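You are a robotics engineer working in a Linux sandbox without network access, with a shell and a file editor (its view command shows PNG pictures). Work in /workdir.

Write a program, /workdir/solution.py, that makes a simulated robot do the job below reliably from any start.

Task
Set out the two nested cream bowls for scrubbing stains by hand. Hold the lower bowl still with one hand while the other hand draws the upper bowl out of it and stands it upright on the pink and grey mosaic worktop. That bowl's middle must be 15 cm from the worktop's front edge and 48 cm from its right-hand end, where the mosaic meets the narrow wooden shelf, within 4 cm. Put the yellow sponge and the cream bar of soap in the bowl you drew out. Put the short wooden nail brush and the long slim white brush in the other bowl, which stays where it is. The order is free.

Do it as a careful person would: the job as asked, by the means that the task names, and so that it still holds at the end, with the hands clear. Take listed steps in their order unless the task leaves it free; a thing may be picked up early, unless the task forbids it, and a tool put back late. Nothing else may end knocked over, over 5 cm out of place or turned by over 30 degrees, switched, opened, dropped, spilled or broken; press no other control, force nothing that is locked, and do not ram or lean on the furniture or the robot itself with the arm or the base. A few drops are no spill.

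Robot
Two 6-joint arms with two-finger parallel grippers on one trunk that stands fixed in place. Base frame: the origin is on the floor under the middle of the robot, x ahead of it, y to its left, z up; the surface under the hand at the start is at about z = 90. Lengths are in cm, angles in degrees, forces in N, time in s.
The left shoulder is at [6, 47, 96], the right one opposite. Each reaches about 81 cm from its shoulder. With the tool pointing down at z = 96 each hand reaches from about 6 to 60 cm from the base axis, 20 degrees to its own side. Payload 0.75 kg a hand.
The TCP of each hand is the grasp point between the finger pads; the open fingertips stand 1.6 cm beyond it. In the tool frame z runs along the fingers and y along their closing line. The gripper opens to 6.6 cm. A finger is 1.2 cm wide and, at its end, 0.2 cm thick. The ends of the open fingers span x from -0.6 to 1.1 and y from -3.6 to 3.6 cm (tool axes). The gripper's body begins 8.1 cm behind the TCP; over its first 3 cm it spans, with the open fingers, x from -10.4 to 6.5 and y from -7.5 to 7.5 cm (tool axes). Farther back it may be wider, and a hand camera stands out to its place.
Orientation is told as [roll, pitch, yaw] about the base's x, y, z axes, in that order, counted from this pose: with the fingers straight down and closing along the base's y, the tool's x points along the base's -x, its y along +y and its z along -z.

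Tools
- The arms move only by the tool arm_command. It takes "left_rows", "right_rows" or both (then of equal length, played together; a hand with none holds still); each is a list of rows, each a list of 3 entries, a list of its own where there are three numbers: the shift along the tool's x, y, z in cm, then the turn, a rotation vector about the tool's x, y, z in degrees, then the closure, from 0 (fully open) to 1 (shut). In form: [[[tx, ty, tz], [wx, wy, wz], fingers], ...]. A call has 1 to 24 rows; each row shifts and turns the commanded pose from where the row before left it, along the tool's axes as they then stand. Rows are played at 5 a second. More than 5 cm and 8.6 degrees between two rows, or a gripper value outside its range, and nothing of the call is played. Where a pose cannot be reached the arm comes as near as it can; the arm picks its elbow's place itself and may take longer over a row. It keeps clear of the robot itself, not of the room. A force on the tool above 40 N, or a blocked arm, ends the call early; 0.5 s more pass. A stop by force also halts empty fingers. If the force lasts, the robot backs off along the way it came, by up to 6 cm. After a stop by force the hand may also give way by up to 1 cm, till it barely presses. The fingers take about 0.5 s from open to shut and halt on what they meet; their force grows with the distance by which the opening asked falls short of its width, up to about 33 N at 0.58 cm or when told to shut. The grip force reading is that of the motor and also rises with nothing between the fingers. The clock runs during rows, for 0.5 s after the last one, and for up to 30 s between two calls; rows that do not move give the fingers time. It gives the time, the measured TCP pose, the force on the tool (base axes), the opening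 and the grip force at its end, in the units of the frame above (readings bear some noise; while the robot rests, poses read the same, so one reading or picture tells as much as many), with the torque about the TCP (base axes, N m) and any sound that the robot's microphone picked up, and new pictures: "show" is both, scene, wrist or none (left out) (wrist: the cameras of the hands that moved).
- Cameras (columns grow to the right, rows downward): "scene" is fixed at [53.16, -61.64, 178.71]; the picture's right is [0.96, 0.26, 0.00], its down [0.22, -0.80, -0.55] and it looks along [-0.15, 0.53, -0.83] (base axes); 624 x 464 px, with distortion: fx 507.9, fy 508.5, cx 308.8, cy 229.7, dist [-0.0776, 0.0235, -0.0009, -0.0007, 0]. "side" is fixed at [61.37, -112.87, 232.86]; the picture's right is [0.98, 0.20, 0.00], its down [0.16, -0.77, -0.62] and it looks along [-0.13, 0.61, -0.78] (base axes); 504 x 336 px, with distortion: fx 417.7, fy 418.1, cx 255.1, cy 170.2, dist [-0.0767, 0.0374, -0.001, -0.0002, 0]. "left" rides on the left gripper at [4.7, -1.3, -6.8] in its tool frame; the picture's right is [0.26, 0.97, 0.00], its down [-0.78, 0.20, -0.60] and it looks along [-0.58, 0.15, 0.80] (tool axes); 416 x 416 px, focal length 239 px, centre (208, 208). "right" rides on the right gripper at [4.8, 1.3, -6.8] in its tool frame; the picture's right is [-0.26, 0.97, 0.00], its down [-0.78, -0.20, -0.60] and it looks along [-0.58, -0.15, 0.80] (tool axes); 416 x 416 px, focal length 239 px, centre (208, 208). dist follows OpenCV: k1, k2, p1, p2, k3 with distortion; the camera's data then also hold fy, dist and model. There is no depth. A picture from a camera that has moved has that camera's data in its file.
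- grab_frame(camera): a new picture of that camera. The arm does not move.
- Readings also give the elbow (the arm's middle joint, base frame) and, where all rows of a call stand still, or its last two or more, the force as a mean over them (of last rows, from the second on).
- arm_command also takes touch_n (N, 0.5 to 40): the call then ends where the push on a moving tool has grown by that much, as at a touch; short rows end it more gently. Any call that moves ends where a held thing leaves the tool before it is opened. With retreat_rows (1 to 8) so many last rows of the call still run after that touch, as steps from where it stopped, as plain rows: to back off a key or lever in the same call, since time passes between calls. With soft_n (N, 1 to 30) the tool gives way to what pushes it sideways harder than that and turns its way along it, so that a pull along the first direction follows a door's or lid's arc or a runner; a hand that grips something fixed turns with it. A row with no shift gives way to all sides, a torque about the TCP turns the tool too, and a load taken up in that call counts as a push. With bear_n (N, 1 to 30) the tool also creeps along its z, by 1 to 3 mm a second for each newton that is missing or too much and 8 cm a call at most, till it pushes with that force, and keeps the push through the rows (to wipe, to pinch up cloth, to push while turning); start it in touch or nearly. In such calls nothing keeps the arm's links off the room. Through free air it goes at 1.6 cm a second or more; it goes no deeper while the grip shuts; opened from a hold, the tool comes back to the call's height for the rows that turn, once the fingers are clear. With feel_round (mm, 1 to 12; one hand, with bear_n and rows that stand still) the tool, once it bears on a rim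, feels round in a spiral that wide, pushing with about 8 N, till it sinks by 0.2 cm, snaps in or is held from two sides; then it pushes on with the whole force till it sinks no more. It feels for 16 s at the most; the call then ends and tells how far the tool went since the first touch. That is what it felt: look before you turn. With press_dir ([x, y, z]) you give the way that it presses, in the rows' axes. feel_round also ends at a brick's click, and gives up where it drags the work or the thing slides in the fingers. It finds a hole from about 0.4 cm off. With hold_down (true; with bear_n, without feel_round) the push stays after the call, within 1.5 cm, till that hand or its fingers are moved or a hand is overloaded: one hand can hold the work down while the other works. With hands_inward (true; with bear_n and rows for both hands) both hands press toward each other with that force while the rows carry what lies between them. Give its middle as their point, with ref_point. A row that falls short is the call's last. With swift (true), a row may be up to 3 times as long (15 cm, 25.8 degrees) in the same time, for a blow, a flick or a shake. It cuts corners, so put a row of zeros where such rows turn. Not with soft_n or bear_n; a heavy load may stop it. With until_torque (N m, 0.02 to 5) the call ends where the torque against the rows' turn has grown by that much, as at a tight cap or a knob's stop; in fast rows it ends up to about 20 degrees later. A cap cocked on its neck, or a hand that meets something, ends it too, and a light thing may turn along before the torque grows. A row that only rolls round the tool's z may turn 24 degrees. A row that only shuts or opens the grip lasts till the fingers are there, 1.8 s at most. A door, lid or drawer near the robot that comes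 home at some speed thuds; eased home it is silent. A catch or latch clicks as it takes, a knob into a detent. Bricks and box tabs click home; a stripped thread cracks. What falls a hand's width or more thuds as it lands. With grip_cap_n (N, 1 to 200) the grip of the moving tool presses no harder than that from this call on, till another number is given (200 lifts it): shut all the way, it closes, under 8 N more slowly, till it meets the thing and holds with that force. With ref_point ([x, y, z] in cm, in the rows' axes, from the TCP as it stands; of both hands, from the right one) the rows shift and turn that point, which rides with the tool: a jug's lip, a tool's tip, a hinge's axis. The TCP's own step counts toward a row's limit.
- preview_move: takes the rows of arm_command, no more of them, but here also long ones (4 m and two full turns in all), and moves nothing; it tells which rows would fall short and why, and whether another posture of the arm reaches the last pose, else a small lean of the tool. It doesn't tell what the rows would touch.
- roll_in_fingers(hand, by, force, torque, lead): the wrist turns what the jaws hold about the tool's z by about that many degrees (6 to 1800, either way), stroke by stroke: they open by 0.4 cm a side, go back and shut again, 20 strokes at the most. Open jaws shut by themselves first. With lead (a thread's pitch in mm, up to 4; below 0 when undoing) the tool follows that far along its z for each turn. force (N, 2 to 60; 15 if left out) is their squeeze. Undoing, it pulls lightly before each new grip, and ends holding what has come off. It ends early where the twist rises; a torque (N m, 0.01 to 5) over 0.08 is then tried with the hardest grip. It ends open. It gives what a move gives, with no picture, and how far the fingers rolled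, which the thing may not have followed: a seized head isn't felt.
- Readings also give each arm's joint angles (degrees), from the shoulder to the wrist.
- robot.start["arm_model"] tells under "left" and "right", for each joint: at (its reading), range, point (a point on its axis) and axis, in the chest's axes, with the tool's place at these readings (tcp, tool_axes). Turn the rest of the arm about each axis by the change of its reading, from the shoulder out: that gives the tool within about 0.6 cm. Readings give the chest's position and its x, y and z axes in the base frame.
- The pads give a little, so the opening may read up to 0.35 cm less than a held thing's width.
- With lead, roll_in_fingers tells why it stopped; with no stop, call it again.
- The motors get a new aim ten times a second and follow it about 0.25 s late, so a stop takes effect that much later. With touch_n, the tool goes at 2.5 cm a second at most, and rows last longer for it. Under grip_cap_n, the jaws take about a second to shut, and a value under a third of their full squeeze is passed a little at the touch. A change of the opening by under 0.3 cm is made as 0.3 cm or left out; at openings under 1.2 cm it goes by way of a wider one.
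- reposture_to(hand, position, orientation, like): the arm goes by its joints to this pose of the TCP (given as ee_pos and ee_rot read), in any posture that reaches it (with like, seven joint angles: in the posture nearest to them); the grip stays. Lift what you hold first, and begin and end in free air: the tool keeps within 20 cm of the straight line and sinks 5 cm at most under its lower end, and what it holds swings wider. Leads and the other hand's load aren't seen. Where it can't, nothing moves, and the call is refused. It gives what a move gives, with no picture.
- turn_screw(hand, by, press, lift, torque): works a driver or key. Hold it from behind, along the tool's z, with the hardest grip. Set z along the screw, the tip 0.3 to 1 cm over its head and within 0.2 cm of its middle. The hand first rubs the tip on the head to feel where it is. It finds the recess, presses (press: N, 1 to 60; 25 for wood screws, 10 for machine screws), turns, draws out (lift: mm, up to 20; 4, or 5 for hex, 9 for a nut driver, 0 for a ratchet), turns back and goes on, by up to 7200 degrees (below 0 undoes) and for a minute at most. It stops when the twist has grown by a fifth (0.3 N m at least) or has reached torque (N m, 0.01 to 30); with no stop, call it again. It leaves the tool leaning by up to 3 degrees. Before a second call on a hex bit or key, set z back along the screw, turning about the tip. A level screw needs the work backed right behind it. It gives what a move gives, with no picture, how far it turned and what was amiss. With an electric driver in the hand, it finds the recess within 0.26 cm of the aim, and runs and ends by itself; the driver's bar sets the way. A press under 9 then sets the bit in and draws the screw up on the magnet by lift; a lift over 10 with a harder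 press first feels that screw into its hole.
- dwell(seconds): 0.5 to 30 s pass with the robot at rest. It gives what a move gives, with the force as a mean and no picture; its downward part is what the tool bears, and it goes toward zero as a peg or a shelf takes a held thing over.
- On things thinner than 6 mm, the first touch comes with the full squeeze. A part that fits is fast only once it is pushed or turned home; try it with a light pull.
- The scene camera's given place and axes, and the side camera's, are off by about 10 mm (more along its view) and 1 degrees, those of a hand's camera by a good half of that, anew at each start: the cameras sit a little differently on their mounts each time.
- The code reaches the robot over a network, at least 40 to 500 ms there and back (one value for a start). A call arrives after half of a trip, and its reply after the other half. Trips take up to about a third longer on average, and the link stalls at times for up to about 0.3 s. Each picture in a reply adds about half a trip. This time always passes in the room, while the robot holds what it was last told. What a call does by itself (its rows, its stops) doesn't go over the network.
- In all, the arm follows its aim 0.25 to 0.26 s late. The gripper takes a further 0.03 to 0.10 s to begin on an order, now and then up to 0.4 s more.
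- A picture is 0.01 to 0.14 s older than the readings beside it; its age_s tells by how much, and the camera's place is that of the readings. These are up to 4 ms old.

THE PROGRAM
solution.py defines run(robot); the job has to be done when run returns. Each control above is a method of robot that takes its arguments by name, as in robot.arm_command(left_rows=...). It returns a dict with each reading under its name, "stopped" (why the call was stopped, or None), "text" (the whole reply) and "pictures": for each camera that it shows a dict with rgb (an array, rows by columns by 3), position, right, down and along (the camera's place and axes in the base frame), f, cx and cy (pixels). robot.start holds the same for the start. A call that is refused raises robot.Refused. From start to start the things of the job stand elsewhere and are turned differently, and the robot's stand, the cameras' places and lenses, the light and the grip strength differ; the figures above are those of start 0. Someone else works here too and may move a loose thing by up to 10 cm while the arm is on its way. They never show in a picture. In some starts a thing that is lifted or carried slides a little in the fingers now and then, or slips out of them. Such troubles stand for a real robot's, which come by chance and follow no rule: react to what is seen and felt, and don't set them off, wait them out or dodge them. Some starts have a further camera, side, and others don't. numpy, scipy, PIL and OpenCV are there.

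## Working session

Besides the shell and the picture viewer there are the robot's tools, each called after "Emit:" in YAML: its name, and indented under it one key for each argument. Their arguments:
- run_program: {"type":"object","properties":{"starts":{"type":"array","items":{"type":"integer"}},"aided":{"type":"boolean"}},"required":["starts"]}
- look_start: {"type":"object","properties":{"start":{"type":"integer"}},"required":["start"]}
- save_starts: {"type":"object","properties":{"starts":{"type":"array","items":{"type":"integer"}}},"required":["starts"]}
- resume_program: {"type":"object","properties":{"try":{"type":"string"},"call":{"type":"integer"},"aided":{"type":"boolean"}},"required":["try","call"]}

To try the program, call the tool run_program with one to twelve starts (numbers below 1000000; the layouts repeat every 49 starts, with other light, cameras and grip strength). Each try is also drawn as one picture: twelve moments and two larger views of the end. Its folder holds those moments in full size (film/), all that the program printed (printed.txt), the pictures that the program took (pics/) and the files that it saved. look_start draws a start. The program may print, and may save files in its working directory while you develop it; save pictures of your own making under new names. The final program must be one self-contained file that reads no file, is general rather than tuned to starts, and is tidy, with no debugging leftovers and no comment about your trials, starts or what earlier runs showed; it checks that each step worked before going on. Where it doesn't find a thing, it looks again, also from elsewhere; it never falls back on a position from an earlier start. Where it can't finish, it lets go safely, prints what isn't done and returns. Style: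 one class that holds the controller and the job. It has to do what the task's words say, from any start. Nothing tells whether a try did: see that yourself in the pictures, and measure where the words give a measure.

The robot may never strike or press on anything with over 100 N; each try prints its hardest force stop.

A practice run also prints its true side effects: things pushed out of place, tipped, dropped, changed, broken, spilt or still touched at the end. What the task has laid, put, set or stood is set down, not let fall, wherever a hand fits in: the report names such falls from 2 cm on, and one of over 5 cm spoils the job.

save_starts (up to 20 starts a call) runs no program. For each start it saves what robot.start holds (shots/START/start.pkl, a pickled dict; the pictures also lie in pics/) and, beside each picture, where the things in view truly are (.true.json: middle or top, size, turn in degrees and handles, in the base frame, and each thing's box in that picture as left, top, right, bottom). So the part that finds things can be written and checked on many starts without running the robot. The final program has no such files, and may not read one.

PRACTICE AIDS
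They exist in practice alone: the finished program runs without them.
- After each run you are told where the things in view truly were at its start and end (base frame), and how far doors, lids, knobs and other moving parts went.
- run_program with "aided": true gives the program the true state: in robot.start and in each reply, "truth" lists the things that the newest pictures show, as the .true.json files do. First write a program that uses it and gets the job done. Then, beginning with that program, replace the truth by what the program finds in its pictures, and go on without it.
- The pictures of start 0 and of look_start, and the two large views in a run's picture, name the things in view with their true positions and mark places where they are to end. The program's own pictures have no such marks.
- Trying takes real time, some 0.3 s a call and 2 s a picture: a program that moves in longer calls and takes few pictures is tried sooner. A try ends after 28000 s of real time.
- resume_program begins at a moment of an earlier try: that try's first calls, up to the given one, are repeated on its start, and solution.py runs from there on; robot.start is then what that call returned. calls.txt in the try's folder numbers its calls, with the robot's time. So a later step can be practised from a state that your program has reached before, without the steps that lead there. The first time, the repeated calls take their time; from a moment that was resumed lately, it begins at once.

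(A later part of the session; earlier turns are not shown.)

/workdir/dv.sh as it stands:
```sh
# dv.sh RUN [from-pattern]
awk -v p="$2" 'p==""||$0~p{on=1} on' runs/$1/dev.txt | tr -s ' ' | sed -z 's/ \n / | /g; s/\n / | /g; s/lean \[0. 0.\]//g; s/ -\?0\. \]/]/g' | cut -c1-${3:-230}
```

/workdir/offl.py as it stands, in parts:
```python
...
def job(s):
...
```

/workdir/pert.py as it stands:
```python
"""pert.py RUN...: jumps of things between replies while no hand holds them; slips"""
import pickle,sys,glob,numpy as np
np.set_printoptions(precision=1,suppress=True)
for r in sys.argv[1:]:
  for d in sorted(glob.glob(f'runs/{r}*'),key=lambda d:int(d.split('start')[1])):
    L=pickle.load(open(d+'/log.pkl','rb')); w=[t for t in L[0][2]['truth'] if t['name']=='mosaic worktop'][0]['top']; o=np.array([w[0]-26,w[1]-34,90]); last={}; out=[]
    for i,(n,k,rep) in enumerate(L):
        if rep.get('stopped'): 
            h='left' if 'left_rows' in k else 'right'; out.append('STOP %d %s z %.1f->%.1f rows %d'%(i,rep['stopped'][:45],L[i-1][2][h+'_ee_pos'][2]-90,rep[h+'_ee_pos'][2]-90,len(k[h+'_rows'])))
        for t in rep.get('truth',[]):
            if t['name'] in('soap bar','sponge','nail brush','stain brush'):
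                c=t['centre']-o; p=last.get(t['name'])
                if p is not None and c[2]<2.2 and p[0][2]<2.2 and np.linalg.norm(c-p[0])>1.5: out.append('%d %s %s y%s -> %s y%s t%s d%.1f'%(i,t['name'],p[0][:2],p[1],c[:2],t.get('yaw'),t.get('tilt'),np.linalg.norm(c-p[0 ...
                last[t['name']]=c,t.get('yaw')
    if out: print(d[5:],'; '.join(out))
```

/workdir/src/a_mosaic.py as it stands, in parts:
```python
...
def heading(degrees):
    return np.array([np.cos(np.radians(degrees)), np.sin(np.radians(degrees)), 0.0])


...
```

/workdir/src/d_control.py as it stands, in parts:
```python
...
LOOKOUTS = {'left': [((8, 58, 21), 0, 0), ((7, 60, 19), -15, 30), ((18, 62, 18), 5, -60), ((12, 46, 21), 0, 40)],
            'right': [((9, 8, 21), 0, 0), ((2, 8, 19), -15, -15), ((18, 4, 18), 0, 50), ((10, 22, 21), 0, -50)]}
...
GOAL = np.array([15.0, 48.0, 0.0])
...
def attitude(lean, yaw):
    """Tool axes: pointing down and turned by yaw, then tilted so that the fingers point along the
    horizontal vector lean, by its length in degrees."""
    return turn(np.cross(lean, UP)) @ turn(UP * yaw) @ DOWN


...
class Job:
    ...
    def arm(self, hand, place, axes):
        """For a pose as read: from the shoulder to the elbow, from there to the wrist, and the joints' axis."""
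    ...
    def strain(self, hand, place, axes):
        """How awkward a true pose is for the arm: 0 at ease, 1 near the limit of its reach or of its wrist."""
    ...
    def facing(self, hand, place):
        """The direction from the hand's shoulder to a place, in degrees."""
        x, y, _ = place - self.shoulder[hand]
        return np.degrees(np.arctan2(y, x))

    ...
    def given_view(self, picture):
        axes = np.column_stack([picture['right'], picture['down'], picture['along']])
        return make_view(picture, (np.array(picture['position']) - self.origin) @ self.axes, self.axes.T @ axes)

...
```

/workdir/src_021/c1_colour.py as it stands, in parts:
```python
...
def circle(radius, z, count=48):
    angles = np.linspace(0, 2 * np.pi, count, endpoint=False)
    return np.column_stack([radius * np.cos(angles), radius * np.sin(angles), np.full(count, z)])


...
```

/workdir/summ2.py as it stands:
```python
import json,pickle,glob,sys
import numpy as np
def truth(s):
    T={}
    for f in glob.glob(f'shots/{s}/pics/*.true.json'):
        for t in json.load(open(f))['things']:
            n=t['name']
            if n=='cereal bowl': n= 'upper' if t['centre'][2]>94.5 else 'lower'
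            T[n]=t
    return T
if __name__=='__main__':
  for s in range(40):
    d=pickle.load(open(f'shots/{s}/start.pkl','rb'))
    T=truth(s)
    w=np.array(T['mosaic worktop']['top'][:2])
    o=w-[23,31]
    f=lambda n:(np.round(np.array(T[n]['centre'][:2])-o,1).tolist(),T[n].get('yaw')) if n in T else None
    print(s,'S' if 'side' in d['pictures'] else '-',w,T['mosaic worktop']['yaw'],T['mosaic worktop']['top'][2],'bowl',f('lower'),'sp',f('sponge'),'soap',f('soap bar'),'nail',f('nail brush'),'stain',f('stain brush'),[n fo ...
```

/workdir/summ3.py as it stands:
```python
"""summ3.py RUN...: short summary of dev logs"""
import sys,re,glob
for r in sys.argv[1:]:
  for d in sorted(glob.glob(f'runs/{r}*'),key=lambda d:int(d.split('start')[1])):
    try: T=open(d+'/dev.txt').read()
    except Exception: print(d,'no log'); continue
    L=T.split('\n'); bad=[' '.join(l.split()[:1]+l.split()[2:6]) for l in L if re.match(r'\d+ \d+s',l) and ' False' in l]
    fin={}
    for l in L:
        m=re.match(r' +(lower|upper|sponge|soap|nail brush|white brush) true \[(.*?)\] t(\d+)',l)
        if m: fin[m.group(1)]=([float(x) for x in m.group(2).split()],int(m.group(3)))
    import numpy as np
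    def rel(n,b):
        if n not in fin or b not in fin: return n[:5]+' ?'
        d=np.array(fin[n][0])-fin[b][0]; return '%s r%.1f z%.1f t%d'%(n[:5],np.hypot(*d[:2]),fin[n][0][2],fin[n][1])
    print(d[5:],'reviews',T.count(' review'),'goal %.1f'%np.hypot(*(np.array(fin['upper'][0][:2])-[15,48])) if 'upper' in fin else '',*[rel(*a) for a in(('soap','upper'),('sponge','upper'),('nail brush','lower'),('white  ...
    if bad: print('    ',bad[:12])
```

Emit:
run_program:
  starts: [20,22,25,26,29,30,31,32,33,34]
  aided: true

```text
start 20: the program ran to its end; ended at 332 s after 220 calls; force stops 0; side effects: none; picture: runs/022_start20/film.png
truly, at the start (base frame, cm): cereal bowl middle [43.3, -6.0, 93.4], turned -90.0 degrees; cereal bowl middle [43.3, -6.0, 95.9], turned -108.0 degrees; mosaic worktop top [54.0, -1.0, 90.0], turned -90.0 degrees; nail brush middle [52.6, -22.6, 91.7], turned 88.0 degrees; stain brush middle [35.6, -30.2, 91.3], turned 71.0 degrees; sponge middle [56.0, 11.5, 91.4]; soap bar middle [39.7, 27.6, 91.0], turned 124.0 degrees
truly, at the end (base frame, cm): cereal bowl middle [43.4, -5.6, 93.4], turned -89.0 degrees; cereal bowl middle [42.0, 12.9, 93.4], turned -105.0 degrees; mosaic worktop top [54.0, -1.0, 90.0], turned -90.0 degrees; nail brush middle [42.9, -5.3, 93.5], turned 60.0 degrees; stain brush middle [45.9, -3.5, 96.1], turned 167.0 degrees; sponge middle [42.2, 12.7, 95.2]; soap bar middle [41.8, 13.0, 92.8], turned -167.0 degrees; soap box lid middle [70.5, -46.2, 90.4], turned -90.0 degrees
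truly, parts that move: tap lever turns from 0 (shut) to 90 (open) degrees: 0 at the start, 0 to 0 on the way, 0 at the end

start 22: the program ran to its end; ended at 279 s after 206 calls; force stops 0; side effects: none; picture: runs/022_start22/film.png
truly, at the start (base frame, cm): cereal bowl middle [37.9, -11.0, 93.4], turned -90.0 degrees; cereal bowl middle [37.9, -11.0, 95.9], turned -108.0 degrees; mosaic worktop top [49.0, -6.0, 90.0], turned -90.0 degrees; nail brush middle [47.5, -26.0, 91.7], turned 25.0 degrees; stain brush middle [38.2, -32.1, 91.3], turned -90.0 degrees; sponge middle [51.0, 6.5, 91.4]; soap bar middle [48.1, 23.1, 91.0], turned -112.0 degrees; tap spout middle [70.5, 49.1, 114.8], turned to 0.0 degrees (shut 0.0, open 40.0)
truly, at the end (base frame, cm): cereal bowl middle [37.9, -10.4, 93.4], turned -90.0 degrees; cereal bowl middle [36.4, 8.2, 93.4], turned -101.0 degrees; mosaic worktop top [49.0, -6.0, 90.0], turned -90.0 degrees; nail brush middle [38.1, -10.8, 93.6], turned 16.0 degrees; stain brush middle [34.7, -10.2, 96.1], turned -57.0 degrees; sponge middle [34.9, 7.8, 95.1]; soap bar middle [36.6, 8.3, 92.8], turned -142.0 degrees; soap box lid middle [65.5, -51.2, 90.4], turned -90.0 degrees
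truly, parts that move: tap spout turns from 0 (shut) to 40 (open) degrees: 0 at the start, 0 to 0 on the way, 0 at the end; tap lever turns from 0 (shut) to 90 (open) degrees: 0 at the start, 0 to 0 on the way, 0 at the end

start 25: the program ran to its end; ended at 285 s after 210 calls; force stops 0; side effects: none; picture: runs/022_start25/film.png
truly, at the start (base frame, cm): cereal bowl middle [42.5, -6.0, 93.4], turned -90.0 degrees; cereal bowl middle [42.5, -6.0, 95.9], turned -108.0 degrees; mosaic worktop top [54.0, -1.0, 90.0], turned -90.0 degrees; nail brush middle [58.5, -24.6, 91.7], turned 81.0 degrees; stain brush middle [46.7, -24.9, 91.3], turned 140.0 degrees; sponge middle [56.0, 11.5, 91.4]; soap bar middle [45.7, 30.7, 91.0], turned -15.0 degrees
truly, at the end (base frame, cm): cereal bowl middle [42.7, -5.9, 93.4], turned -90.0 degrees; cereal bowl middle [41.6, 13.5, 93.4], turned -105.0 degrees; mosaic worktop top [54.0, -1.0, 90.0], turned -90.0 degrees; nail brush middle [42.3, -6.2, 93.5], turned 2.0 degrees; stain brush middle [45.8, -3.3, 95.9], turned 90.0 degrees; sponge middle [40.7, 13.3, 95.2]; soap bar middle [41.8, 13.2, 92.8], turned -150.0 degrees; soap box lid middle [70.5, -46.2, 90.4], turned -90.0 degrees
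truly, parts that move: tap lever turns from 0 (shut) to 90 (open) degrees: 0 at the start, 0 to 0 on the way, 0 at the end; tap spout turns from 0 (shut) to 40 (open) degrees: 0 at the start, 0 to 0 on the way, 0 at the end; worktop light switch turns from 0 (shut) to 12 (open) degrees: 0 at the start, 0 to 0 on the way, 0 at the end

start 26: the program ran to its end; ended at 330 s after 210 calls; force stops 0; side effects: none; picture: runs/022_start26/film.png
truly, at the start (base frame, cm): cereal bowl middle [39.2, -1.0, 93.4], turned -90.0 degrees; cereal bowl middle [39.2, -1.0, 95.9], turned -108.0 degrees; mosaic worktop top [49.0, 4.0, 90.0], turned -90.0 degrees; nail brush middle [54.8, -19.3, 91.7], turned -80.0 degrees; stain brush middle [40.9, -23.3, 91.3], turned -117.0 degrees; sponge middle [51.0, 16.5, 91.4]; soap bar middle [30.6, 35.0, 91.0], turned 4.0 degrees; soap box lid middle [65.5, -41.2, 90.4], turned -90.0 degrees
truly, at the end (base frame, cm): cereal bowl middle [39.3, -0.5, 93.4], turned -92.0 degrees; cereal bowl middle [36.8, 18.9, 93.4], turned -107.0 degrees; mosaic worktop top [49.0, 4.0, 90.0], turned -90.0 degrees; nail brush middle [39.3, -0.9, 93.6], turned -134.0 degrees; stain brush middle [40.8, 1.4, 96.2], turned 91.0 degrees; sponge middle [36.8, 19.7, 95.2]; soap bar middle [36.9, 18.8, 92.8], turned 31.0 degrees; soap box lid middle [65.5, -41.2, 90.4], turned -90.0 degrees
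truly, parts that move: tap lever turns from 0 (shut) to 90 (open) degrees: 0 at the start, 0 to 0 on the way, 0 at the end; tap spout turns from 0 (shut) to 40 (open) degrees: 0 at the start, 0 to 0 on the way, 0 at the end; worktop light switch turns from 0 (shut) to 12 (open) degrees: 0 at the start, 0 to 0 on the way, 0 at the end

start 29: the program ran to its end; ended at 311 s after 221 calls; force stops 0; side effects: none; picture: runs/022_start29/film.png
truly, at the start (base frame, cm): cereal bowl middle [42.9, -1.0, 93.4], turned -90.0 degrees; cereal bowl middle [42.9, -1.0, 95.9], turned -108.0 degrees; mosaic worktop top [54.0, 4.0, 90.0], turned -90.0 degrees; nail brush middle [59.6, -18.1, 91.7], turned -172.0 degrees; stain brush middle [50.9, -22.0, 91.3], turned 11.0 degrees; sponge middle [56.0, 16.5, 91.4]; soap bar middle [33.7, 33.7, 91.0], turned -30.0 degrees
truly, at the end (base frame, cm): cereal bowl middle [43.2, 0.0, 93.4], turned -99.0 degrees; cereal bowl middle [40.8, 18.4, 93.4], turned -112.0 degrees; mosaic worktop top [54.0, 4.0, 90.0], turned -90.0 degrees; nail brush middle [42.7, -0.4, 93.4], turned -137.0 degrees; stain brush middle [42.9, -4.1, 96.1], turned -45.0 degrees; sponge middle [40.7, 18.9, 95.3]; soap bar middle [40.8, 18.4, 92.8], turned 16.0 degrees; soap box lid middle [70.5, -41.2, 90.4], turned -90.0 degrees
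truly, parts that move: tap lever turns from 0 (shut) to 90 (open) degrees: 0 at the start, 0 to 0 on the way, 0 at the end; tap spout turns from 0 (shut) to 40 (open) degrees: 0 at the start, 0 to 0 on the way, 0 at the end

start 30: the program ran to its end; ended at 341 s after 197 calls; force stops 0; side effects: none; picture: runs/022_start30/film.png
truly, at the start (base frame, cm): cereal bowl middle [42.0, -6.0, 93.4], turned -90.0 degrees; cereal bowl middle [42.0, -6.0, 95.9], turned -108.0 degrees; mosaic worktop top [54.0, -1.0, 90.0], turned -90.0 degrees; nail brush middle [43.8, -21.0, 91.7], turned 0.0 degrees; stain brush middle [44.7, -31.9, 91.3], turned 93.0 degrees; sponge middle [56.0, 11.5, 91.4]; soap bar middle [49.7, 29.9, 91.0], turned -172.0 degrees
truly, at the end (base frame, cm): cereal bowl middle [42.2, -6.0, 93.4], turned -90.0 degrees; cereal bowl middle [41.5, 13.8, 93.4], turned -106.0 degrees; mosaic worktop top [54.0, -1.0, 90.0], turned -90.0 degrees; nail brush middle [42.6, -6.4, 93.6], turned 43.0 degrees; stain brush middle [44.0, -3.9, 96.1], turned 95.0 degrees; sponge middle [41.6, 14.0, 95.3]; soap bar middle [41.6, 13.8, 92.8], turned -150.0 degrees; soap box lid middle [70.5, -46.2, 90.4], turned -90.0 degrees
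truly, parts that move: tap lever turns from 0 (shut) to 90 (open) degrees: 0 at the start, 0 to 0 on the way, 0 at the end; tap spout turns from 0 (shut) to 40 (open) degrees: 0 at the start, 0 to 0 on the way, 0 at the end

start 31: the program ran to its end; ended at 298 s after 224 calls; force stops 0; side effects: none; picture: runs/022_start31/film.png
truly, at the start (base frame, cm): cereal bowl middle [41.0, -6.0, 93.4], turned -90.0 degrees; cereal bowl middle [41.0, -6.0, 95.9], turned -108.0 degrees; mosaic worktop top [49.0, -1.0, 90.0], turned -90.0 degrees; nail brush middle [53.7, -21.4, 91.7], turned -178.0 degrees; stain brush middle [25.8, -20.2, 91.3], turned 24.0 degrees; sponge middle [51.0, 11.5, 91.4]; soap bar middle [46.5, 29.4, 91.0], turned 158.0 degrees; tap spout middle [70.5, 54.1, 114.8], turned to 0.0 degrees (shut 0.0, open 40.0)
truly, at the end (base frame, cm): cereal bowl middle [41.2, -5.6, 93.4], turned -90.0 degrees; cereal bowl middle [36.5, 13.0, 93.4], turned -106.0 degrees; mosaic worktop top [49.0, -1.0, 90.0], turned -90.0 degrees; nail brush middle [41.3, -5.9, 93.5], turned -148.0 degrees; stain brush middle [43.2, -3.9, 96.1], turned 49.0 degrees; sponge middle [36.8, 13.0, 95.3]; soap bar middle [36.5, 12.9, 92.8], turned 90.0 degrees; detergent drawer middle [35.0, 13.2, 77.9], slid to 0.0 (shut 0.0, open 15.0); soap box lid middle [65.5, -46.2, 90.4], turned -90.0 degrees
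truly, parts that move: tap spout turns from 0 (shut) to 40 (open) degrees: 0 at the start, 0 to 0 on the way, 0 at the end; detergent drawer slides from 0 (shut) to 150 (open) mm: 0 at the start, 0 to 0 on the way, 0 at the end; tap lever turns from 0 (shut) to 90 (open) degrees: 0 at the start, 0 to 0 on the way, 0 at the end

start 32: the program ran to its end; ended at 325 s after 205 calls; force stops 0; side effects: none; picture: runs/022_start32/film.png
truly, at the start (base frame, cm): cereal bowl middle [36.7, -1.0, 93.4], turned -90.0 degrees; cereal bowl middle [36.7, -1.0, 95.9], turned -108.0 degrees; mosaic worktop top [49.0, 4.0, 90.0], turned -90.0 degrees; nail brush middle [52.5, -9.4, 91.7], turned -91.0 degrees; stain brush middle [32.4, -24.1, 91.3], turned 130.0 degrees; sponge middle [51.0, 16.5, 91.4]; soap bar middle [36.5, 33.7, 91.0], turned -175.0 degrees; soap box lid middle [65.5, -41.2, 90.4], turned -90.0 degrees
truly, at the end (base frame, cm): cereal bowl middle [36.6, -0.7, 93.4], turned -90.0 degrees; cereal bowl middle [36.7, 18.4, 93.4], turned -109.0 degrees; mosaic worktop top [49.0, 4.0, 90.0], turned -90.0 degrees; nail brush middle [36.7, -0.9, 93.5], turned -164.0 degrees; stain brush middle [36.9, -2.0, 96.3], turned 4.0 degrees; sponge middle [36.6, 18.9, 95.2]; soap bar middle [36.7, 18.3, 92.8], turned -150.0 degrees; soap box lid middle [65.5, -41.2, 90.4], turned -90.0 degrees
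truly, parts that move: tap lever turns from 0 (shut) to 90 (open) degrees: 0 at the start, 0 to 0 on the way, 0 at the end; tap spout turns from 0 (shut) to 40 (open) degrees: 0 at the start, 0 to 0 on the way, 0 at the end

start 33: the program ran to its end; ended at 353 s after 228 calls; force stops 0; side effects: none; picture: runs/022_start33/film.png
truly, at the start (base frame, cm): cereal bowl middle [38.2, -6.0, 93.4], turned -90.0 degrees; cereal bowl middle [38.2, -6.0, 95.9], turned -108.0 degrees; mosaic worktop top [49.0, -1.0, 90.0], turned -90.0 degrees; nail brush middle [53.2, -22.3, 91.7], turned 163.0 degrees; stain brush middle [32.3, -26.5, 91.3], turned 177.0 degrees; sponge middle [51.0, 11.5, 91.4]; soap bar middle [36.0, 27.9, 91.0], turned 157.0 degrees
truly, at the end (base frame, cm): cereal bowl middle [37.9, -5.7, 93.4], turned -90.0 degrees; cereal bowl middle [36.9, 12.7, 93.4], turned -110.0 degrees; mosaic worktop top [49.0, -1.0, 90.0], turned -90.0 degrees; nail brush middle [38.2, -6.0, 93.5], turned -163.0 degrees; stain brush middle [40.2, -4.7, 96.2], turned 74.0 degrees; sponge middle [37.3, 13.3, 95.3]; soap bar middle [37.0, 12.7, 92.8], turned 104.0 degrees; soap box lid middle [65.5, -46.2, 90.4], turned -90.0 degrees
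truly, parts that move: tap lever turns from 0 (shut) to 90 (open) degrees: 0 at the start, 0 to 0 on the way, 0 at the end; tap spout turns from 0 (shut) to 40 (open) degrees: 0 at the start, 0 to 0 on the way, 0 at the end

start 34: the program ran to its end; ended at 312 s after 213 calls; force stops 0; side effects: none; picture: runs/022_start34/film.png
truly, at the start (base frame, cm): cereal bowl middle [37.5, -6.0, 93.4], turned -90.0 degrees; cereal bowl middle [37.5, -6.0, 95.9], turned -108.0 degrees; mosaic worktop top [49.0, -1.0, 90.0], turned -90.0 degrees; nail brush middle [47.7, -27.0, 91.7], turned -165.0 degrees; stain brush middle [31.2, -32.8, 91.3], turned -75.0 degrees; sponge middle [51.0, 11.5, 91.4]; soap bar middle [39.6, 29.5, 91.0], turned -26.0 degrees; tap spout middle [70.5, 54.1, 114.8], turned to 0.0 degrees (shut 0.0, open 40.0)
truly, at the end (base frame, cm): cereal bowl middle [37.4, -5.8, 93.4], turned -90.0 degrees; cereal bowl middle [35.9, 13.7, 93.4], turned -109.0 degrees; mosaic worktop top [49.0, -1.0, 90.0], turned -90.0 degrees; nail brush middle [37.4, -6.3, 93.5], turned -179.0 degrees; stain brush middle [40.0, -5.4, 96.1], turned 61.0 degrees; sponge middle [35.5, 14.4, 95.2]; soap bar middle [36.0, 13.6, 92.8], turned -150.0 degrees; soap box lid middle [65.5, -46.2, 90.4], turned -90.0 degrees
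truly, parts that move: tap spout turns from 0 (shut) to 40 (open) degrees: 0 at the start, 0 to 0 on the way, 0 at the end; tap lever turns from 0 (shut) to 90 (open) degrees: 0 at the start, 0 to 0 on the way, 0 at the end
```

```bash
cd /workdir && python summ3.py 022; cat runs/022_*/printed.txt; python pert.py 022_start2{0,2,5,6,9} 022_start3{0,1,2,3,4} 2>&1 | tail -20
```

```text
022_start20 | reviews | 8 | goal 1.0 | soap r0.2 z2.8 t5 | spong r0.3 z5.2 t0 | nail  r0.6 z3.5 t9 | white r3.3 z6.1 t20 | 1 stops | 
     ['72 watch soap False', '72 take left soap False', '89 take left soap False', '138 look left False', '140 look left False']
022_start22 | reviews | 6 | goal 1.6 | soap r0.2 z2.8 t4 | spong r1.6 z5.1 t0 | nail  r0.4 z3.6 t7 | white r3.2 z6.1 t21 | 0 stops | 
     ['118 look left False', '120 look left False', '121 look left False']
022_start25 | reviews | 6 | goal 1.5 | soap r0.4 z2.8 t5 | spong r0.9 z5.2 t0 | nail  r0.5 z3.5 t8 | white r4.0 z5.9 t27 | 0 stops | 
     ['118 look left False']
022_start26 | reviews | 6 | goal 1.5 | soap r0.1 z2.8 t2 | spong r0.8 z5.2 t0 | nail  r0.4 z3.6 t4 | white r2.4 z6.2 t25 | 0 stops | 
022_start29 | reviews | 7 | goal 2.2 | soap r0.0 z2.8 t1 | spong r0.5 z5.3 t0 | nail  r0.6 z3.4 t12 | white r4.1 z6.1 t22 | 0 stops | 
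     ['80 watch soap False', '80 take left soap False']
022_start30 | reviews | 6 | goal 1.7 | soap r0.1 z2.8 t1 | spong r0.2 z5.3 t0 | nail  r0.6 z3.6 t9 | white r2.8 z6.1 t25 | 0 stops | 
022_start31 | reviews | 6 | goal 1.5 | soap r0.1 z2.8 t1 | spong r0.3 z5.3 t0 | nail  r0.3 z3.5 t4 | white r2.6 z6.1 t72 | 0 stops | 
     ['13 look right False']
022_start32 | reviews | 6 | goal 1.4 | soap r0.1 z2.8 t1 | spong r0.5 z5.2 t0 | nail  r0.2 z3.5 t5 | white r1.3 z6.3 t18 | 0 stops | 
022_start33 | reviews | 7 | goal 1.1 | soap r0.1 z2.8 t1 | spong r0.7 z5.3 t0 | nail  r0.4 z3.5 t7 | white r2.5 z6.2 t18 | 0 stops | 
     ['83 watch soap False', '83 take left soap False']
022_start34 | reviews | 8 | goal 2.2 | soap r0.1 z2.8 t2 | spong r0.8 z5.2 t0 | nail  r0.5 z3.5 t8 | white r2.6 z6.1 t19 | 0 stops | 
     ['158 watch white brush False', '158 take right white brush', '171 watch white brush False', '171 take right white brush']
022_start20 70 soap bar [11.7 62.6] y124.0 -> [16.8 59.8] y122.0 t0 d5.8; STOP 88 stopped in row 5 (left hand): the held thing  z 2.9->7.7 rows 8
022_start29 78 soap bar [ 5.7 63.7] y-30.0 -> [10.1 62.1] y-30.0 t0 d4.7; 79 soap bar [10.1 62.1] y-30.0 -> [14.1 60.7] y-30.0 t0 d4.2
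022_start33 81 soap bar [13.  62.9] y157.0 -> [16.3 58.8] y167.0 t0 d5.3
```

View /workdir/runs/022_start29/film.png

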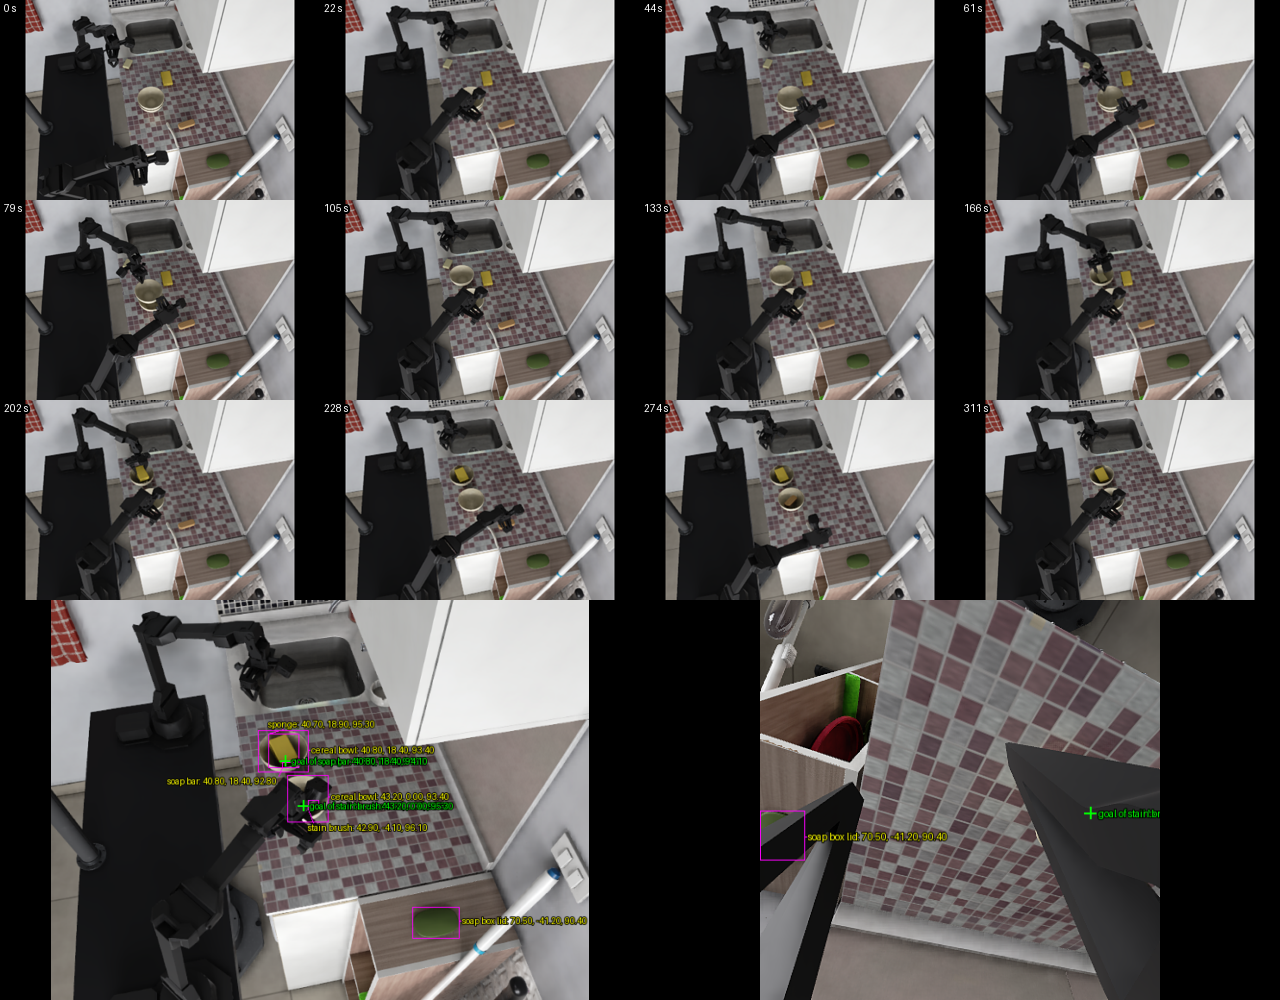

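```bash
cd /workdir && cat > occ1.py <<'EOF'
from offl import *
J=[job(s) for s in range(40)]
def cams(j): return [j.given_view(j.robot.start['pictures'][n])['p'] for n in ('scene','side') if n in j.robot.start['pictures']]
if len(sys.argv)>1:
  for s,j in enumerate(J): print(s,*cams(j),j.shoulder['right'],j.things['lower bowl'][0])
def parkpose(j,hand,lo):
    place,lean,yaw=lo; facing=j.facing(hand,np.array(place))
    for back in range(16):
        pose=place-back*heading(facing),attitude(heading(facing)*(lean+2*back),facing+yaw)
        if j.strain(hand,*pose)<0.7: break
    return pose,back
def hidden(j,hand,lo,pts):
    pose,back=parkpose(j,hand,lo); e,f,_=j.arm(hand,*pose); S=j.shoulder[hand]
    C=[S+t*e for t in np.linspace(0,1,8)]+[S+e+t*f for t in np.linspace(0,1,8)]+[pose[0]-t*pose[1][:,2] for t in (20,16,12,8,4)]
    Rr=np.array([4.5]*16+[5,6.5,8,7,4.5]); C=np.array(C); H=[]
    for c in cams(j):
        d=pts-c; d/=np.linalg.norm(d,axis=1)[:,None]; dist=np.linalg.norm(np.cross((C-c)[None],d[:,None]),axis=-1); H.append((dist<Rr).any(1))
    return np.all(H,0).mean(),H[0].mean(),back
for hand,b,los in(('right','lower bowl',LOOKOUTS['right']+[((x,y,z),0,0) for x in(-6,0,8,16,24) for y in(-12,-4,4) for z in (15,21)]),('left','upper bowl',LOOKOUTS['left']+[((x,y,21),0,0) for x in(0,8,16) for y in(58,66)])):
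  for lo in los:
    r=np.array([hidden(j,hand,lo,circle(4,6.8,8)+(j.things[b][0]*[1,1,0] if hand=='right' else GOAL)) for j in J])
    print(hand,lo,'all-hidden>.5: %d  scene-hidden>.5: %d mean %.2f back %.1f'%((r[:,0]>.5).sum(),(r[:,1]>.5).sum(),r[:,1].mean(),r[:,2].mean()))
EOF
python occ1.py 1
```

```text
0 [ 30.2 -26.6  88.7] [ 38.4 -77.9 142.9] [-17. -12.   6.] [14.7 29.   0. ]
1 [ 42.  -36.9  72.1] [  2.7 -89.8 129.7] [-17.  -7.   6.] [15.4 29.   0. ]
2 [ 38.3 -40.6  81.6] [ 0.4 91.2 81.6] [-22. -17.   6.] [15.1 29.   0. ]
3 [ 13.4 -36.1  89.4] [ 1.7 83.7 89.3] [-22. -17.   6.] [15.6 29.   0. ]
4 [  0.2  99.6 100.7] [ 10.9 -93.7 126.2] [-22.  -7.   6.] [14.4 29.   0. ]
5 [13.9 83.1 91.5] [-32.8 -35.9 118.6] [-22. -17.   6.] [13.8 29.   0. ]
6 [-11.3 -30.6  77.8] [ -4.3 101.2  77.8] [-22. -12.   6.] [18. 29.  0.]
7 [  5.7 101.3  97.2] [ 37.9 -44.4 119.3] [-22. -12.   6.] [13.7 29.   0. ]
8 [ 12.7 -19.8  95.2] [ 4.1 88.6 95.2] [-17. -12.   6.] [14.5 29.   0. ]
9 [ -2.8 -67.3  92.8] [ -20.3 -148.   130.5] [-17. -12.   6.] [15.3 29.   0. ]
10 [-34.9 -20.   71.5] [ 43.7 -40.2  71.4] [-17. -12.   6.] [15.3 29.   0. ]
11 [  4.6 103.3  81.5] [ 32.5 -29.2  86. ] [-17. -12.   6.] [14.1 29.   0. ]
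12 [  7.3 -32.8  82.3] [  4.3 102.2  81.9] [-17. -12.   6.] [14.5 29.   0. ]
13 [ 22.6 -38.9  75. ] [ 24.6 -90.9 130.4] [-17. -12.   6.] [14. 29.  0.]
14 [ 19.2 -40.9  90.2] [-4.7 82.7 90.2] [-27. -22.   6.] [15.3 29.   0. ]
15 [ 14.8 -15.   99.3] [ 1.8 97.4 99.4] [-22. -12.   6.] [16.4 29.   0. ]
16 [-32.6 101.7 126.6] [ 45.5 -35.7  72.7] [-22. -12.   6.] [15.3 29.   0. ]
17 [ 38.8 -46.8  64.7] [  0.4 103.2  66.8] [-17. -12.   6.] [18. 29.  0.]
18 [ 6.3 98.  75.1] [ 37.6 -75.6  95.9] [-17. -17.   6.] [15.1 29.   0. ]
19 [11.5 95.8 80. ] [ 28.  -49.1  73.9] [-17. -17.   6.] [15.2 29.   0. ]
20 [  7.7 -22.5  91.8] [ 8.7 90.6 91.8] [-22. -12.   6.] [15.3 29.   0. ]
21 [ 20.3 -67.5  94.8] [-33.4 -90.1 117.5] [-17. -12.   6.] [15.9 29.   0. ]
22 [ 22.5 -47.5 118. ] [ -8.5 106.8  92.8] [-17.  -7.   6.] [14.9 29.   0. ]
23 [ 34.8 -55.5 118.3] [-14.2 -24.   91.6] [-17. -17.   6.] [14.8 29.   0. ]
24 [  6.5 -51.6 113.4] [ 4.3 92.3 87.6] [-17. -12.   6.] [14.3 29.   0. ]
25 [ 44.1 -71.3  85.7] [  9.9 -19.4  95. ] [-22. -12.   6.] [14.5 29.   0. ]
26 [ 17.  -49.7 124. ] [-7.5 97.5 73.6] [-17. -17.   6.] [16.2 29.   0. ]
27 [  4.7 -26.9  96.3] [ 10.8  98.7 124.8] [-22. -17.   6.] [14.9 29.   0. ]
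28 [ 10.3 -19.3  95.6] [  4.3 104.6  95.7] [-22.  -7.   6.] [16. 29.  0.]
29 [  3.8 -49.1 124.7] [  5.4 100.3 124.6] [-22. -17.   6.] [14.9 29.   0. ]
30 [ -8.8 -34.2  74.5] [-10.5 105.1  88.5] [-22. -12.   6.] [14. 29.  0.]
31 [   8.1 -100.   117. ] [-32.9 103.9  75.3] [-17. -12.   6.] [18. 29.  0.]
32 [-20.8 -19.1  90.4] [ 14.4 104.2  66.8] [-17. -17.   6.] [13.7 29.   0. ]
33 [  9.5 106.8  75.1] [  0.9 -37.2  75.1] [-17. -12.   6.] [15.2 29.   0. ]
34 [ 17.5 -54.5 111.1] [ -6.4 105.6  87.1] [-17. -12.   6.] [14.5 29.   0. ]
35 [ 21.5 -27.9  94.8] [  24.6 -108.1  119.4] [-17. -17.   6.] [16.2 29.   0. ]
36 [ 50.1 -30.6  77.3] [ 18.9 -97.8 120.5] [-17.  -7.   6.] [15.9 29.   0. ]
37 [ 25.7 -76.5  94. ] [-29.7 -29.3  74.9] [-22. -17.   6.] [13.6 29.   0. ]
38 [ 14.1 -15.8  98.6] [-30.4 101.1 126.8] [-17. -12.   6.] [14.8 29.   0. ]
39 [ 31.5 -54.2  64.5] [  7.3 105.   64.4] [-22. -17.   6.] [18. 29.  0.]
right ((9, 8, 21), 0, 0) all-hidden>.5: 1  scene-hidden>.5: 11 mean 0.37 back 0.0
right ((2, 8, 19), -15, -15) all-hidden>.5: 0  scene-hidden>.5: 4 mean 0.16 back 0.1
right ((18, 4, 18), 0, 50) all-hidden>.5: 5  scene-hidden>.5: 22 mean 0.49 back 0.1
right ((10, 22, 21), 0, -50) all-hidden>.5: 0  scene-hidden>.5: 7 mean 0.18 back 1.2
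right ((-6, -12, 15), 0, 0) all-hidden>.5: 0  scene-hidden>.5: 0 mean 0.00 back 0.0
right ((-6, -12, 21), 0, 0) all-hidden>.5: 0  scene-hidden>.5: 0 mean 0.00 back 0.0
right ((-6, -4, 15), 0, 0) all-hidden>.5: 0  scene-hidden>.5: 0 mean 0.00 back 0.0
right ((-6, -4, 21), 0, 0) all-hidden>.5: 0  scene-hidden>.5: 0 mean 0.00 back 0.0
right ((-6, 4, 15), 0, 0) all-hidden>.5: 0  scene-hidden>.5: 1 mean 0.02 back 0.0
right ((-6, 4, 21), 0, 0) all-hidden>.5: 0  scene-hidden>.5: 1 mean 0.03 back 0.0
right ((0, -12, 15), 0, 0) all-hidden>.5: 0  scene-hidden>.5: 0 mean 0.00 back 0.0
right ((0, -12, 21), 0, 0) all-hidden>.5: 0  scene-hidden>.5: 0 mean 0.00 back 0.0
right ((0, -4, 15), 0, 0) all-hidden>.5: 0  scene-hidden>.5: 0 mean 0.01 back 0.0
right ((0, -4, 21), 0, 0) all-hidden>.5: 0  scene-hidden>.5: 2 mean 0.05 back 0.0
right ((0, 4, 15), 0, 0) all-hidden>.5: 0  scene-hidden>.5: 1 mean 0.04 back 0.0
right ((0, 4, 21), 0, 0) all-hidden>.5: 0  scene-hidden>.5: 3 mean 0.07 back 0.0
right ((8, -12, 15), 0, 0) all-hidden>.5: 0  scene-hidden>.5: 0 mean 0.01 back 0.0
right ((8, -12, 21), 0, 0) all-hidden>.5: 1  scene-hidden>.5: 1 mean 0.03 back 0.0
right ((8, -4, 15), 0, 0) all-hidden>.5: 1  scene-hidden>.5: 1 mean 0.04 back 0.0
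right ((8, -4, 21), 0, 0) all-hidden>.5: 1  scene-hidden>.5: 3 mean 0.11 back 0.0
right ((8, 4, 15), 0, 0) all-hidden>.5: 1  scene-hidden>.5: 4 mean 0.17 back 0.0
right ((8, 4, 21), 0, 0) all-hidden>.5: 1  scene-hidden>.5: 7 mean 0.24 back 0.0
right ((16, -12, 15), 0, 0) all-hidden>.5: 0  scene-hidden>.5: 2 mean 0.04 back 0.0
right ((16, -12, 21), 0, 0) all-hidden>.5: 1  scene-hidden>.5: 4 mean 0.12 back 0.0
right ((16, -4, 15), 0, 0) all-hidden>.5: 3  scene-hidden>.5: 5 mean 0.15 back 0.0
right ((16, -4, 21), 0, 0) all-hidden>.5: 3  scene-hidden>.5: 6 mean 0.22 back 0.0
right ((16, 4, 15), 0, 0) all-hidden>.5: 3  scene-hidden>.5: 14 mean 0.40 back 0.0
right ((16, 4, 21), 0, 0) all-hidden>.5: 4  scene-hidden>.5: 20 mean 0.50 back 0.1
right ((24, -12, 15), 0, 0) all-hidden>.5: 0  scene-hidden>.5: 2 mean 0.08 back 0.1
right ((24, -12, 21), 0, 0) all-hidden>.5: 0  scene-hidden>.5: 6 mean 0.17 back 0.5
right ((24, -4, 15), 0, 0) all-hidden>.5: 1  scene-hidden>.5: 9 mean 0.22 back 0.1
right ((24, -4, 21), 0, 0) all-hidden>.5: 3  scene-hidden>.5: 10 mean 0.26 back 0.7
right ((24, 4, 15), 0, 0) all-hidden>.5: 3  scene-hidden>.5: 13 mean 0.36 back 0.3
right ((24, 4, 21), 0, 0) all-hidden>.5: 4  scene-hidden>.5: 20 mean 0.49 back 1.6
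left ((8, 58, 21), 0, 0) all-hidden>.5: 0  scene-hidden>.5: 4 mean 0.12 back 0.0
left ((7, 60, 19), -15, 30) all-hidden>.5: 0  scene-hidden>.5: 7 mean 0.16 back 0.3
left ((18, 62, 18), 5, -60) all-hidden>.5: 0  scene-hidden>.5: 7 mean 0.18 back 0.0
left ((12, 46, 21), 0, 40) all-hidden>.5: 0  scene-hidden>.5: 1 mean 0.02 back 1.6
left ((0, 58, 21), 0, 0) all-hidden>.5: 0  scene-hidden>.5: 1 mean 0.03 back 0.0
left ((0, 66, 21), 0, 0) all-hidden>.5: 0  scene-hidden>.5: 1 mean 0.03 back 0.0
left ((8, 58, 21), 0, 0) all-hidden>.5: 0  scene-hidden>.5: 4 mean 0.12 back 0.0
left ((8, 66, 21), 0, 0) all-hidden>.5: 0  scene-hidden>.5: 6 mean 0.16 back 0.0
left ((16, 58, 21), 0, 0) all-hidden>.5: 0  scene-hidden>.5: 6 mean 0.15 back 0.1
left ((16, 66, 21), 0, 0) all-hidden>.5: 0  scene-hidden>.5: 7 mean 0.17 back 0.0
```

```bash
cd /workdir && sh dv.sh 022_start34 '^14[0-9] ' 260 | head -24; echo; sh dv.sh 022_start31 '^19[0-9] ' 260 | cut -c1-260 | head; sh dv.sh 022_start22 '^11[0-9] ' 200 | head -10
```

```text
146 210s let_go right r [14.51 28.42 2.22] lag [-0.19 0.05 0.58] w 4.18
147 212s lay right nail brush lower bowl r [13.76 28.25 10.5 ] lag [ 0.01 -0.12 -0.1 ] w 4.18 | nail brush true [14.4 28.7 3.5] t8 err [ 0.18 0.08 -0.25] 1 | lower true [14.4 29.2 3.4] t0 err [-0.2 -0.03]  | s lower 0.45 | f lower n4 0.84 | s upper 0.95 | f up
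153 216s has_arrived nail brush True | nail brush true [14.4 28.7 3.5] t8 err [ 0.18 0.08 -0.25] 1
153 216s review nail brush | lower true [14.4 29.2 3.4] t0 err [-0.03 -0.08]  | sponge true [12.5 49.4 5.2] t0 err [-0.08 0.08 0.31] 30 | soap true [13. 48.6 2.8] t2 err [-0.11 -0.14 -0.09] 0 | nail brush true [14.4 28.7 3.5] t8 err [0.03 0.38 0.26] 1 | white 
155 223s watch white brush True | white brush true [8.2 2.2 1.3] t0 err [-0.01 0.1] -2 | f white n1 0.55
158 227s watch white brush False | white brush true [8.2 2.2 1.3] t0 err [1.21 0.08] -1
158 227s take right white brush False r [6.16 1.36 4.08] lag [-0.24 0.09 0.79] w 3.88 | white brush true [8.2 2.2 1.3] t0 err [1.21 0.08] -1 | s lower 0.42 | f lower n4 0.74 | s upper 0.94 | f upper n4 0.72 | s spong 0.00 | s soap 0.00 | s nail 0.00 | s white 
165 232s review white brush | lower true [14.4 29.2 3.4] t0 err [-0.09 -0.07]  | sponge true [12.5 49.4 5.2] t0 err [0.14 0.06 0.31] 30 | soap true [13. 48.6 2.8] t2 err [-0.29 -0.01 -0.09] 0 | nail brush true [14.4 28.7 3.5] t8 err [0.08 0.37 0.26] 1 | white 
168 244s watch white brush True | white brush true [8.2 2.2 1.3] t0 err [-0.03 0.1] -0 | f white n1 0.62
171 248s watch white brush False | white brush true [8.2 2.2 1.3] t0 err [-0.68 0.16] -180
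171 248s take right white brush False r [4.7 0.71 3.61] lag [-0.25 0.02 0.57] w 3.88 | white brush true [8.2 2.2 1.3] t0 err [-0.68 0.16] -180 | s lower 0.49 | f lower n4 0.70 | s upper 0.96 | f upper n4 0.70 | s spong 0.00 | s soap 0.00 | s nail 0.00 | s whit
179 259s review white brush | lower true [14.4 29.2 3.4] t0 err [ 0.02 -0.07]  | sponge true [12.5 49.4 5.2] t0 err [-0.06 0.08 0.31] 30 | soap true [13. 48.6 2.8] t2 err [-0.13 -0.13 -0.09] 0 | nail brush true [14.4 28.7 3.5] t8 err [-0.02 0.37 0.26] 1 | whit
181 266s watch white brush True | white brush true [8.2 2.2 1.3] t0 err [-0.22 0.12] -1 | f white n1 0.67
184 270s watch white brush True | white brush true [8.2 2.2 1.3] t0 err [-0.04 0.13] -1
188 279s take right white brush True r [8.33 2.17 9.88] lag [-0.27 0.08 -0.16] w 1.22 | white brush true [11.4 3. 10.8] t1 err [-0.1 0.25 -0.09] -1 | f lower n1 0.81
191 285s watch_bowl lower bowl True l [ 8.24 57.86 20.42] lag [ 0.21 -0.15 -0.56] w 6.46 r [17.75 28.05 12.73] lag [-0.18 -0.03 0.5 ] w 1.22 | lower true [14.4 29.2 3.4] t0 err [-0.1 -0.12] 
204 299s let_go right r [19.92 27.98 5.97] lag [-0.21 0.12 0.84] w 2.01
205 302s lay right white brush lower bowl r [17.25 29.06 13.63] lag [-0.14 -0.12 0.49] w 2.01 | white brush true [17. 29.6 6.1] t19 err [-0.14 0.24 0.02] -1 | lower true [14.4 29.2 3.4] t0 err [-0.1 -0.12]  | s lower 0.40 | f lower n4 0.83 | s upper 0.89 | f u
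211 308s has_arrived white brush True | white brush true [17. 29.6 6.1] t19 err [-0.14 0.24 0.02] -1
211 308s review white brush | lower true [14.4 29.2 3.4] t0 err [-0.14 -0.1]  | sponge true [12.5 49.4 5.2] t0 err [ 0.12 -0.01 0.31] 30 | soap true [13. 48.6 2.8] t2 err [-0.24 0.03 -0.09] 0 | nail brush true [14.4 28.7 3.5] t8 err [0.15 0.4 0.26] -1 | white 
0 stops

110 151s watch sponge True | sponge true [28. 46.5 1.4] t0 err [ 0.07 0.05] 1
116 162s take left sponge True l [29.31 56.43 9.63] lag [-0.14 -0.12 -0.42] w 4.82 | sponge true [29.4 57. 9.7] t0 err [0.06 0.05 0.09] -2
118 167s look left False
120 169s look left False
121 169s look left False | f upper n2 0.60
123 169s watch_bowl upper bowl True l [13.78 48.56 14.58] lag [-0.02 -0.06 -0.38] w 4.82 r [ 8.81 7.91 20.87] lag [-0.2 -0.1 -0.11] w 6.57 | upper true [13.5 48.5 3.4] t0 err [-0.02 0.04] 
133 181s let_go left l [14.06 48.62 6.61] lag [0.1 0.02 0.68] w 6.47
134 182s lay left sponge upper bowl l [13.88 48.91 10.52] lag [-0.01 0.13 -0.43] w 6.47 | sponge true [11.9 47.8 5.1] t0 err [ 0.49 -1.65 1.82] -60 | upper true [13.4 48.2 3.4] t0 err [ 0.08 0.34]  | 
140 188s has_arrived sponge True | sponge true [11.9 47.8 5.1] t0 err [ 0.49 -1.65 1.82] -60
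140 188s review sponge | lower true [14.9 29.5 3.4] t0 err [-0. -0.03]  | sponge true [11.9 47.8 5.1] t0 err [ 0.36 -1.39 0.8 ] -60 | soap true [13.6 48.3 2.8] t4 err [-0.07 -0.23 -0.09] -8 | nail bru
```

```bash
cd /workdir && cat lp.py reg4.py replay.py; python lp.py 022_start22 v/a.png 4 1 118 120 && python lp.py 022_start20 v/b.png 4 1 138 140 && python -c "
import cv2,numpy as np
a=cv2.imread('v/a.png');b=cv2.imread('v/b.png');print(a.shape,b.shape);cv2.imwrite('v/c.png',np.hstack([a[:,:832],b[:,:832]]))"
```

```text
"""lp.py RUN out ncols scale n1 n2 ...: montage of the pictures at these log indices"""
import pickle,sys,cv2,numpy as np
run,out,n,sc=sys.argv[1],sys.argv[2],int(sys.argv[3]),float(sys.argv[4])
ims=[]; cache={}
for a in sys.argv[5:]:
    r=run
    if ':' in a: r,a=a.split(':')
    if r not in cache: cache[r]=pickle.load(open(f'runs/{r}/log.pkl','rb'))
    L=cache[r]; i=int(a)
    for c,p in L[i][2].get('pictures',{}).items():
        im=cv2.resize(np.ascontiguousarray(np.asarray(p['rgb'],np.uint8)[...,::-1]),None,fx=sc,fy=sc,interpolation=cv2.INTER_CUBIC if sc>1 else cv2.INTER_AREA)
        cv2.putText(im,f'{r[-7:]} {i} {c}',(5,15),0,0.5,(0,255,255),1); ims.append(im)
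H=max(i.shape[0] for i in ims);W=max(i.shape[1] for i in ims)
while len(ims)%n: ims.append(np.zeros((H,W,3),np.uint8))
ims=[np.pad(i,((0,H-i.shape[0]),(0,W-i.shape[1]),(0,0))) for i in ims]
cv2.imwrite(out,np.vstack([np.hstack(ims[i:i+n]) for i in range(0,len(ims),n)]))
"""reg4.py RUN:n ...: why a registration failed"""
import pickle,sys,glob
exec(open('src/a_mosaic.py').read())
np.set_printoptions(precision=1,suppress=True,linewidth=220)
def diff(a,b): return np.r_[turn_vector(b['R']@a['R'].T),b['p']-a['p']]
ims=[]
for a in sys.argv[1:]:
    run,n=a.split(':'); d=[d for d in pickle.load(open(f'data/{run}.pkl','rb')) if d['n']==int(n)][0]
    g=dict(d['guess']); g['rgb']=g['rgb'].astype(np.float32); g['log']=np.log(g['rgb']+6); h=g['hidden']
    v,s=match_pattern(g,h,d['spread']); R=[]
    for w in (v,g):
        for reach in (.9,.6,.3): w,ag,vis=match_borders(w,h,reach)
        R.append((w,ag,vis))
    print(a,'z%.1f'%g['p'][2],'s%.2f'%s,diff(g,v),*['| %d/%d %s'%(ag,vis,diff(g,w)) for w,ag,vis in R])
    im=np.clip(255*(g['rgb']/np.percentile(g['rgb'][:150],90)/1.5)**.8,0,255).astype(np.uint8); im[h]=im[h]*.5
    im=cv2.resize(im,None,fx=1.3,fy=1.3)
    b=max(R,key=lambda r:r[1])[0]
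    for w,col in((g,(255,0,0)),(b,(0,255,0))):
        ok=(BORDERS-w['p'])@w['R'][:,2]>1
        for p in project(w,BORDERS[ok]): cv2.circle(im,tuple((p*1.3).astype(int)),1,col,-1)
    ims.append(im[...,::-1])
while len(ims)%3: ims.append(ims[0]*0)
cv2.imwrite('v/c.png',np.vstack([np.hstack(ims[i:i+3]) for i in range(0,len(ims),3)]))
import pickle,sys,io,contextlib,os,numpy as np
class Fake:
    class Refused(Exception): pass
    def __init__(s,L): s.L=L; s.i=0; s.start=L[0][2]
    def __getattr__(s,n):
        def f(**k):
            s.i+=1; assert s.L[s.i][0]==n,(s.i,n,s.L[s.i][0]); return s.L[s.i][2]
        return f
def views(run):
    """Every registration of a run: the guess, the result and the truth."""
    L=pickle.load(open(f'runs/{run}/log.pkl','rb')); G={}; exec(open(f'runs/{run}/solution.py').read(),G)
    F=Fake(L); out=[]; old=G['register']
    w=[t for t in L[0][2]['truth'] if t['name']=='mosaic worktop'][0]['top']; o=np.array([w[0]-26,w[1]-34,90])
    slim=lambda v:None if v is None else {k:(v[k].astype(np.uint8) if k=='rgb' else v[k]) for k in v if k!='log'}
    def register(view,hidden,spread):
        v=old(view,hidden,spread)
        out.append(dict(guess=slim({**view,'hidden':hidden}),view=slim(v),spread=spread,truth=L[F.i][2].get('truth',[]),o=o,n=F.i,hand=L[F.i][1].get('camera','fixed'),run=run))
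        return v
    G['register']=register; d=os.getcwd(); os.chdir('/tmp')
    try:
        with contextlib.redirect_stdout(io.StringIO()): G['run'](F)
    except Exception as e: print(run,repr(e))
    os.chdir(d); return out
if __name__=='__main__':
    for r in sys.argv[1:]:
        V=views(r); print(r,[(v['n'],v['hand'][0],v['view'] and v['view'].get('agreeing')) for v in V]); pickle.dump(V,open(f'data/{r}.pkl','wb'))
(416, 1664, 3) (416, 1664, 3)
```

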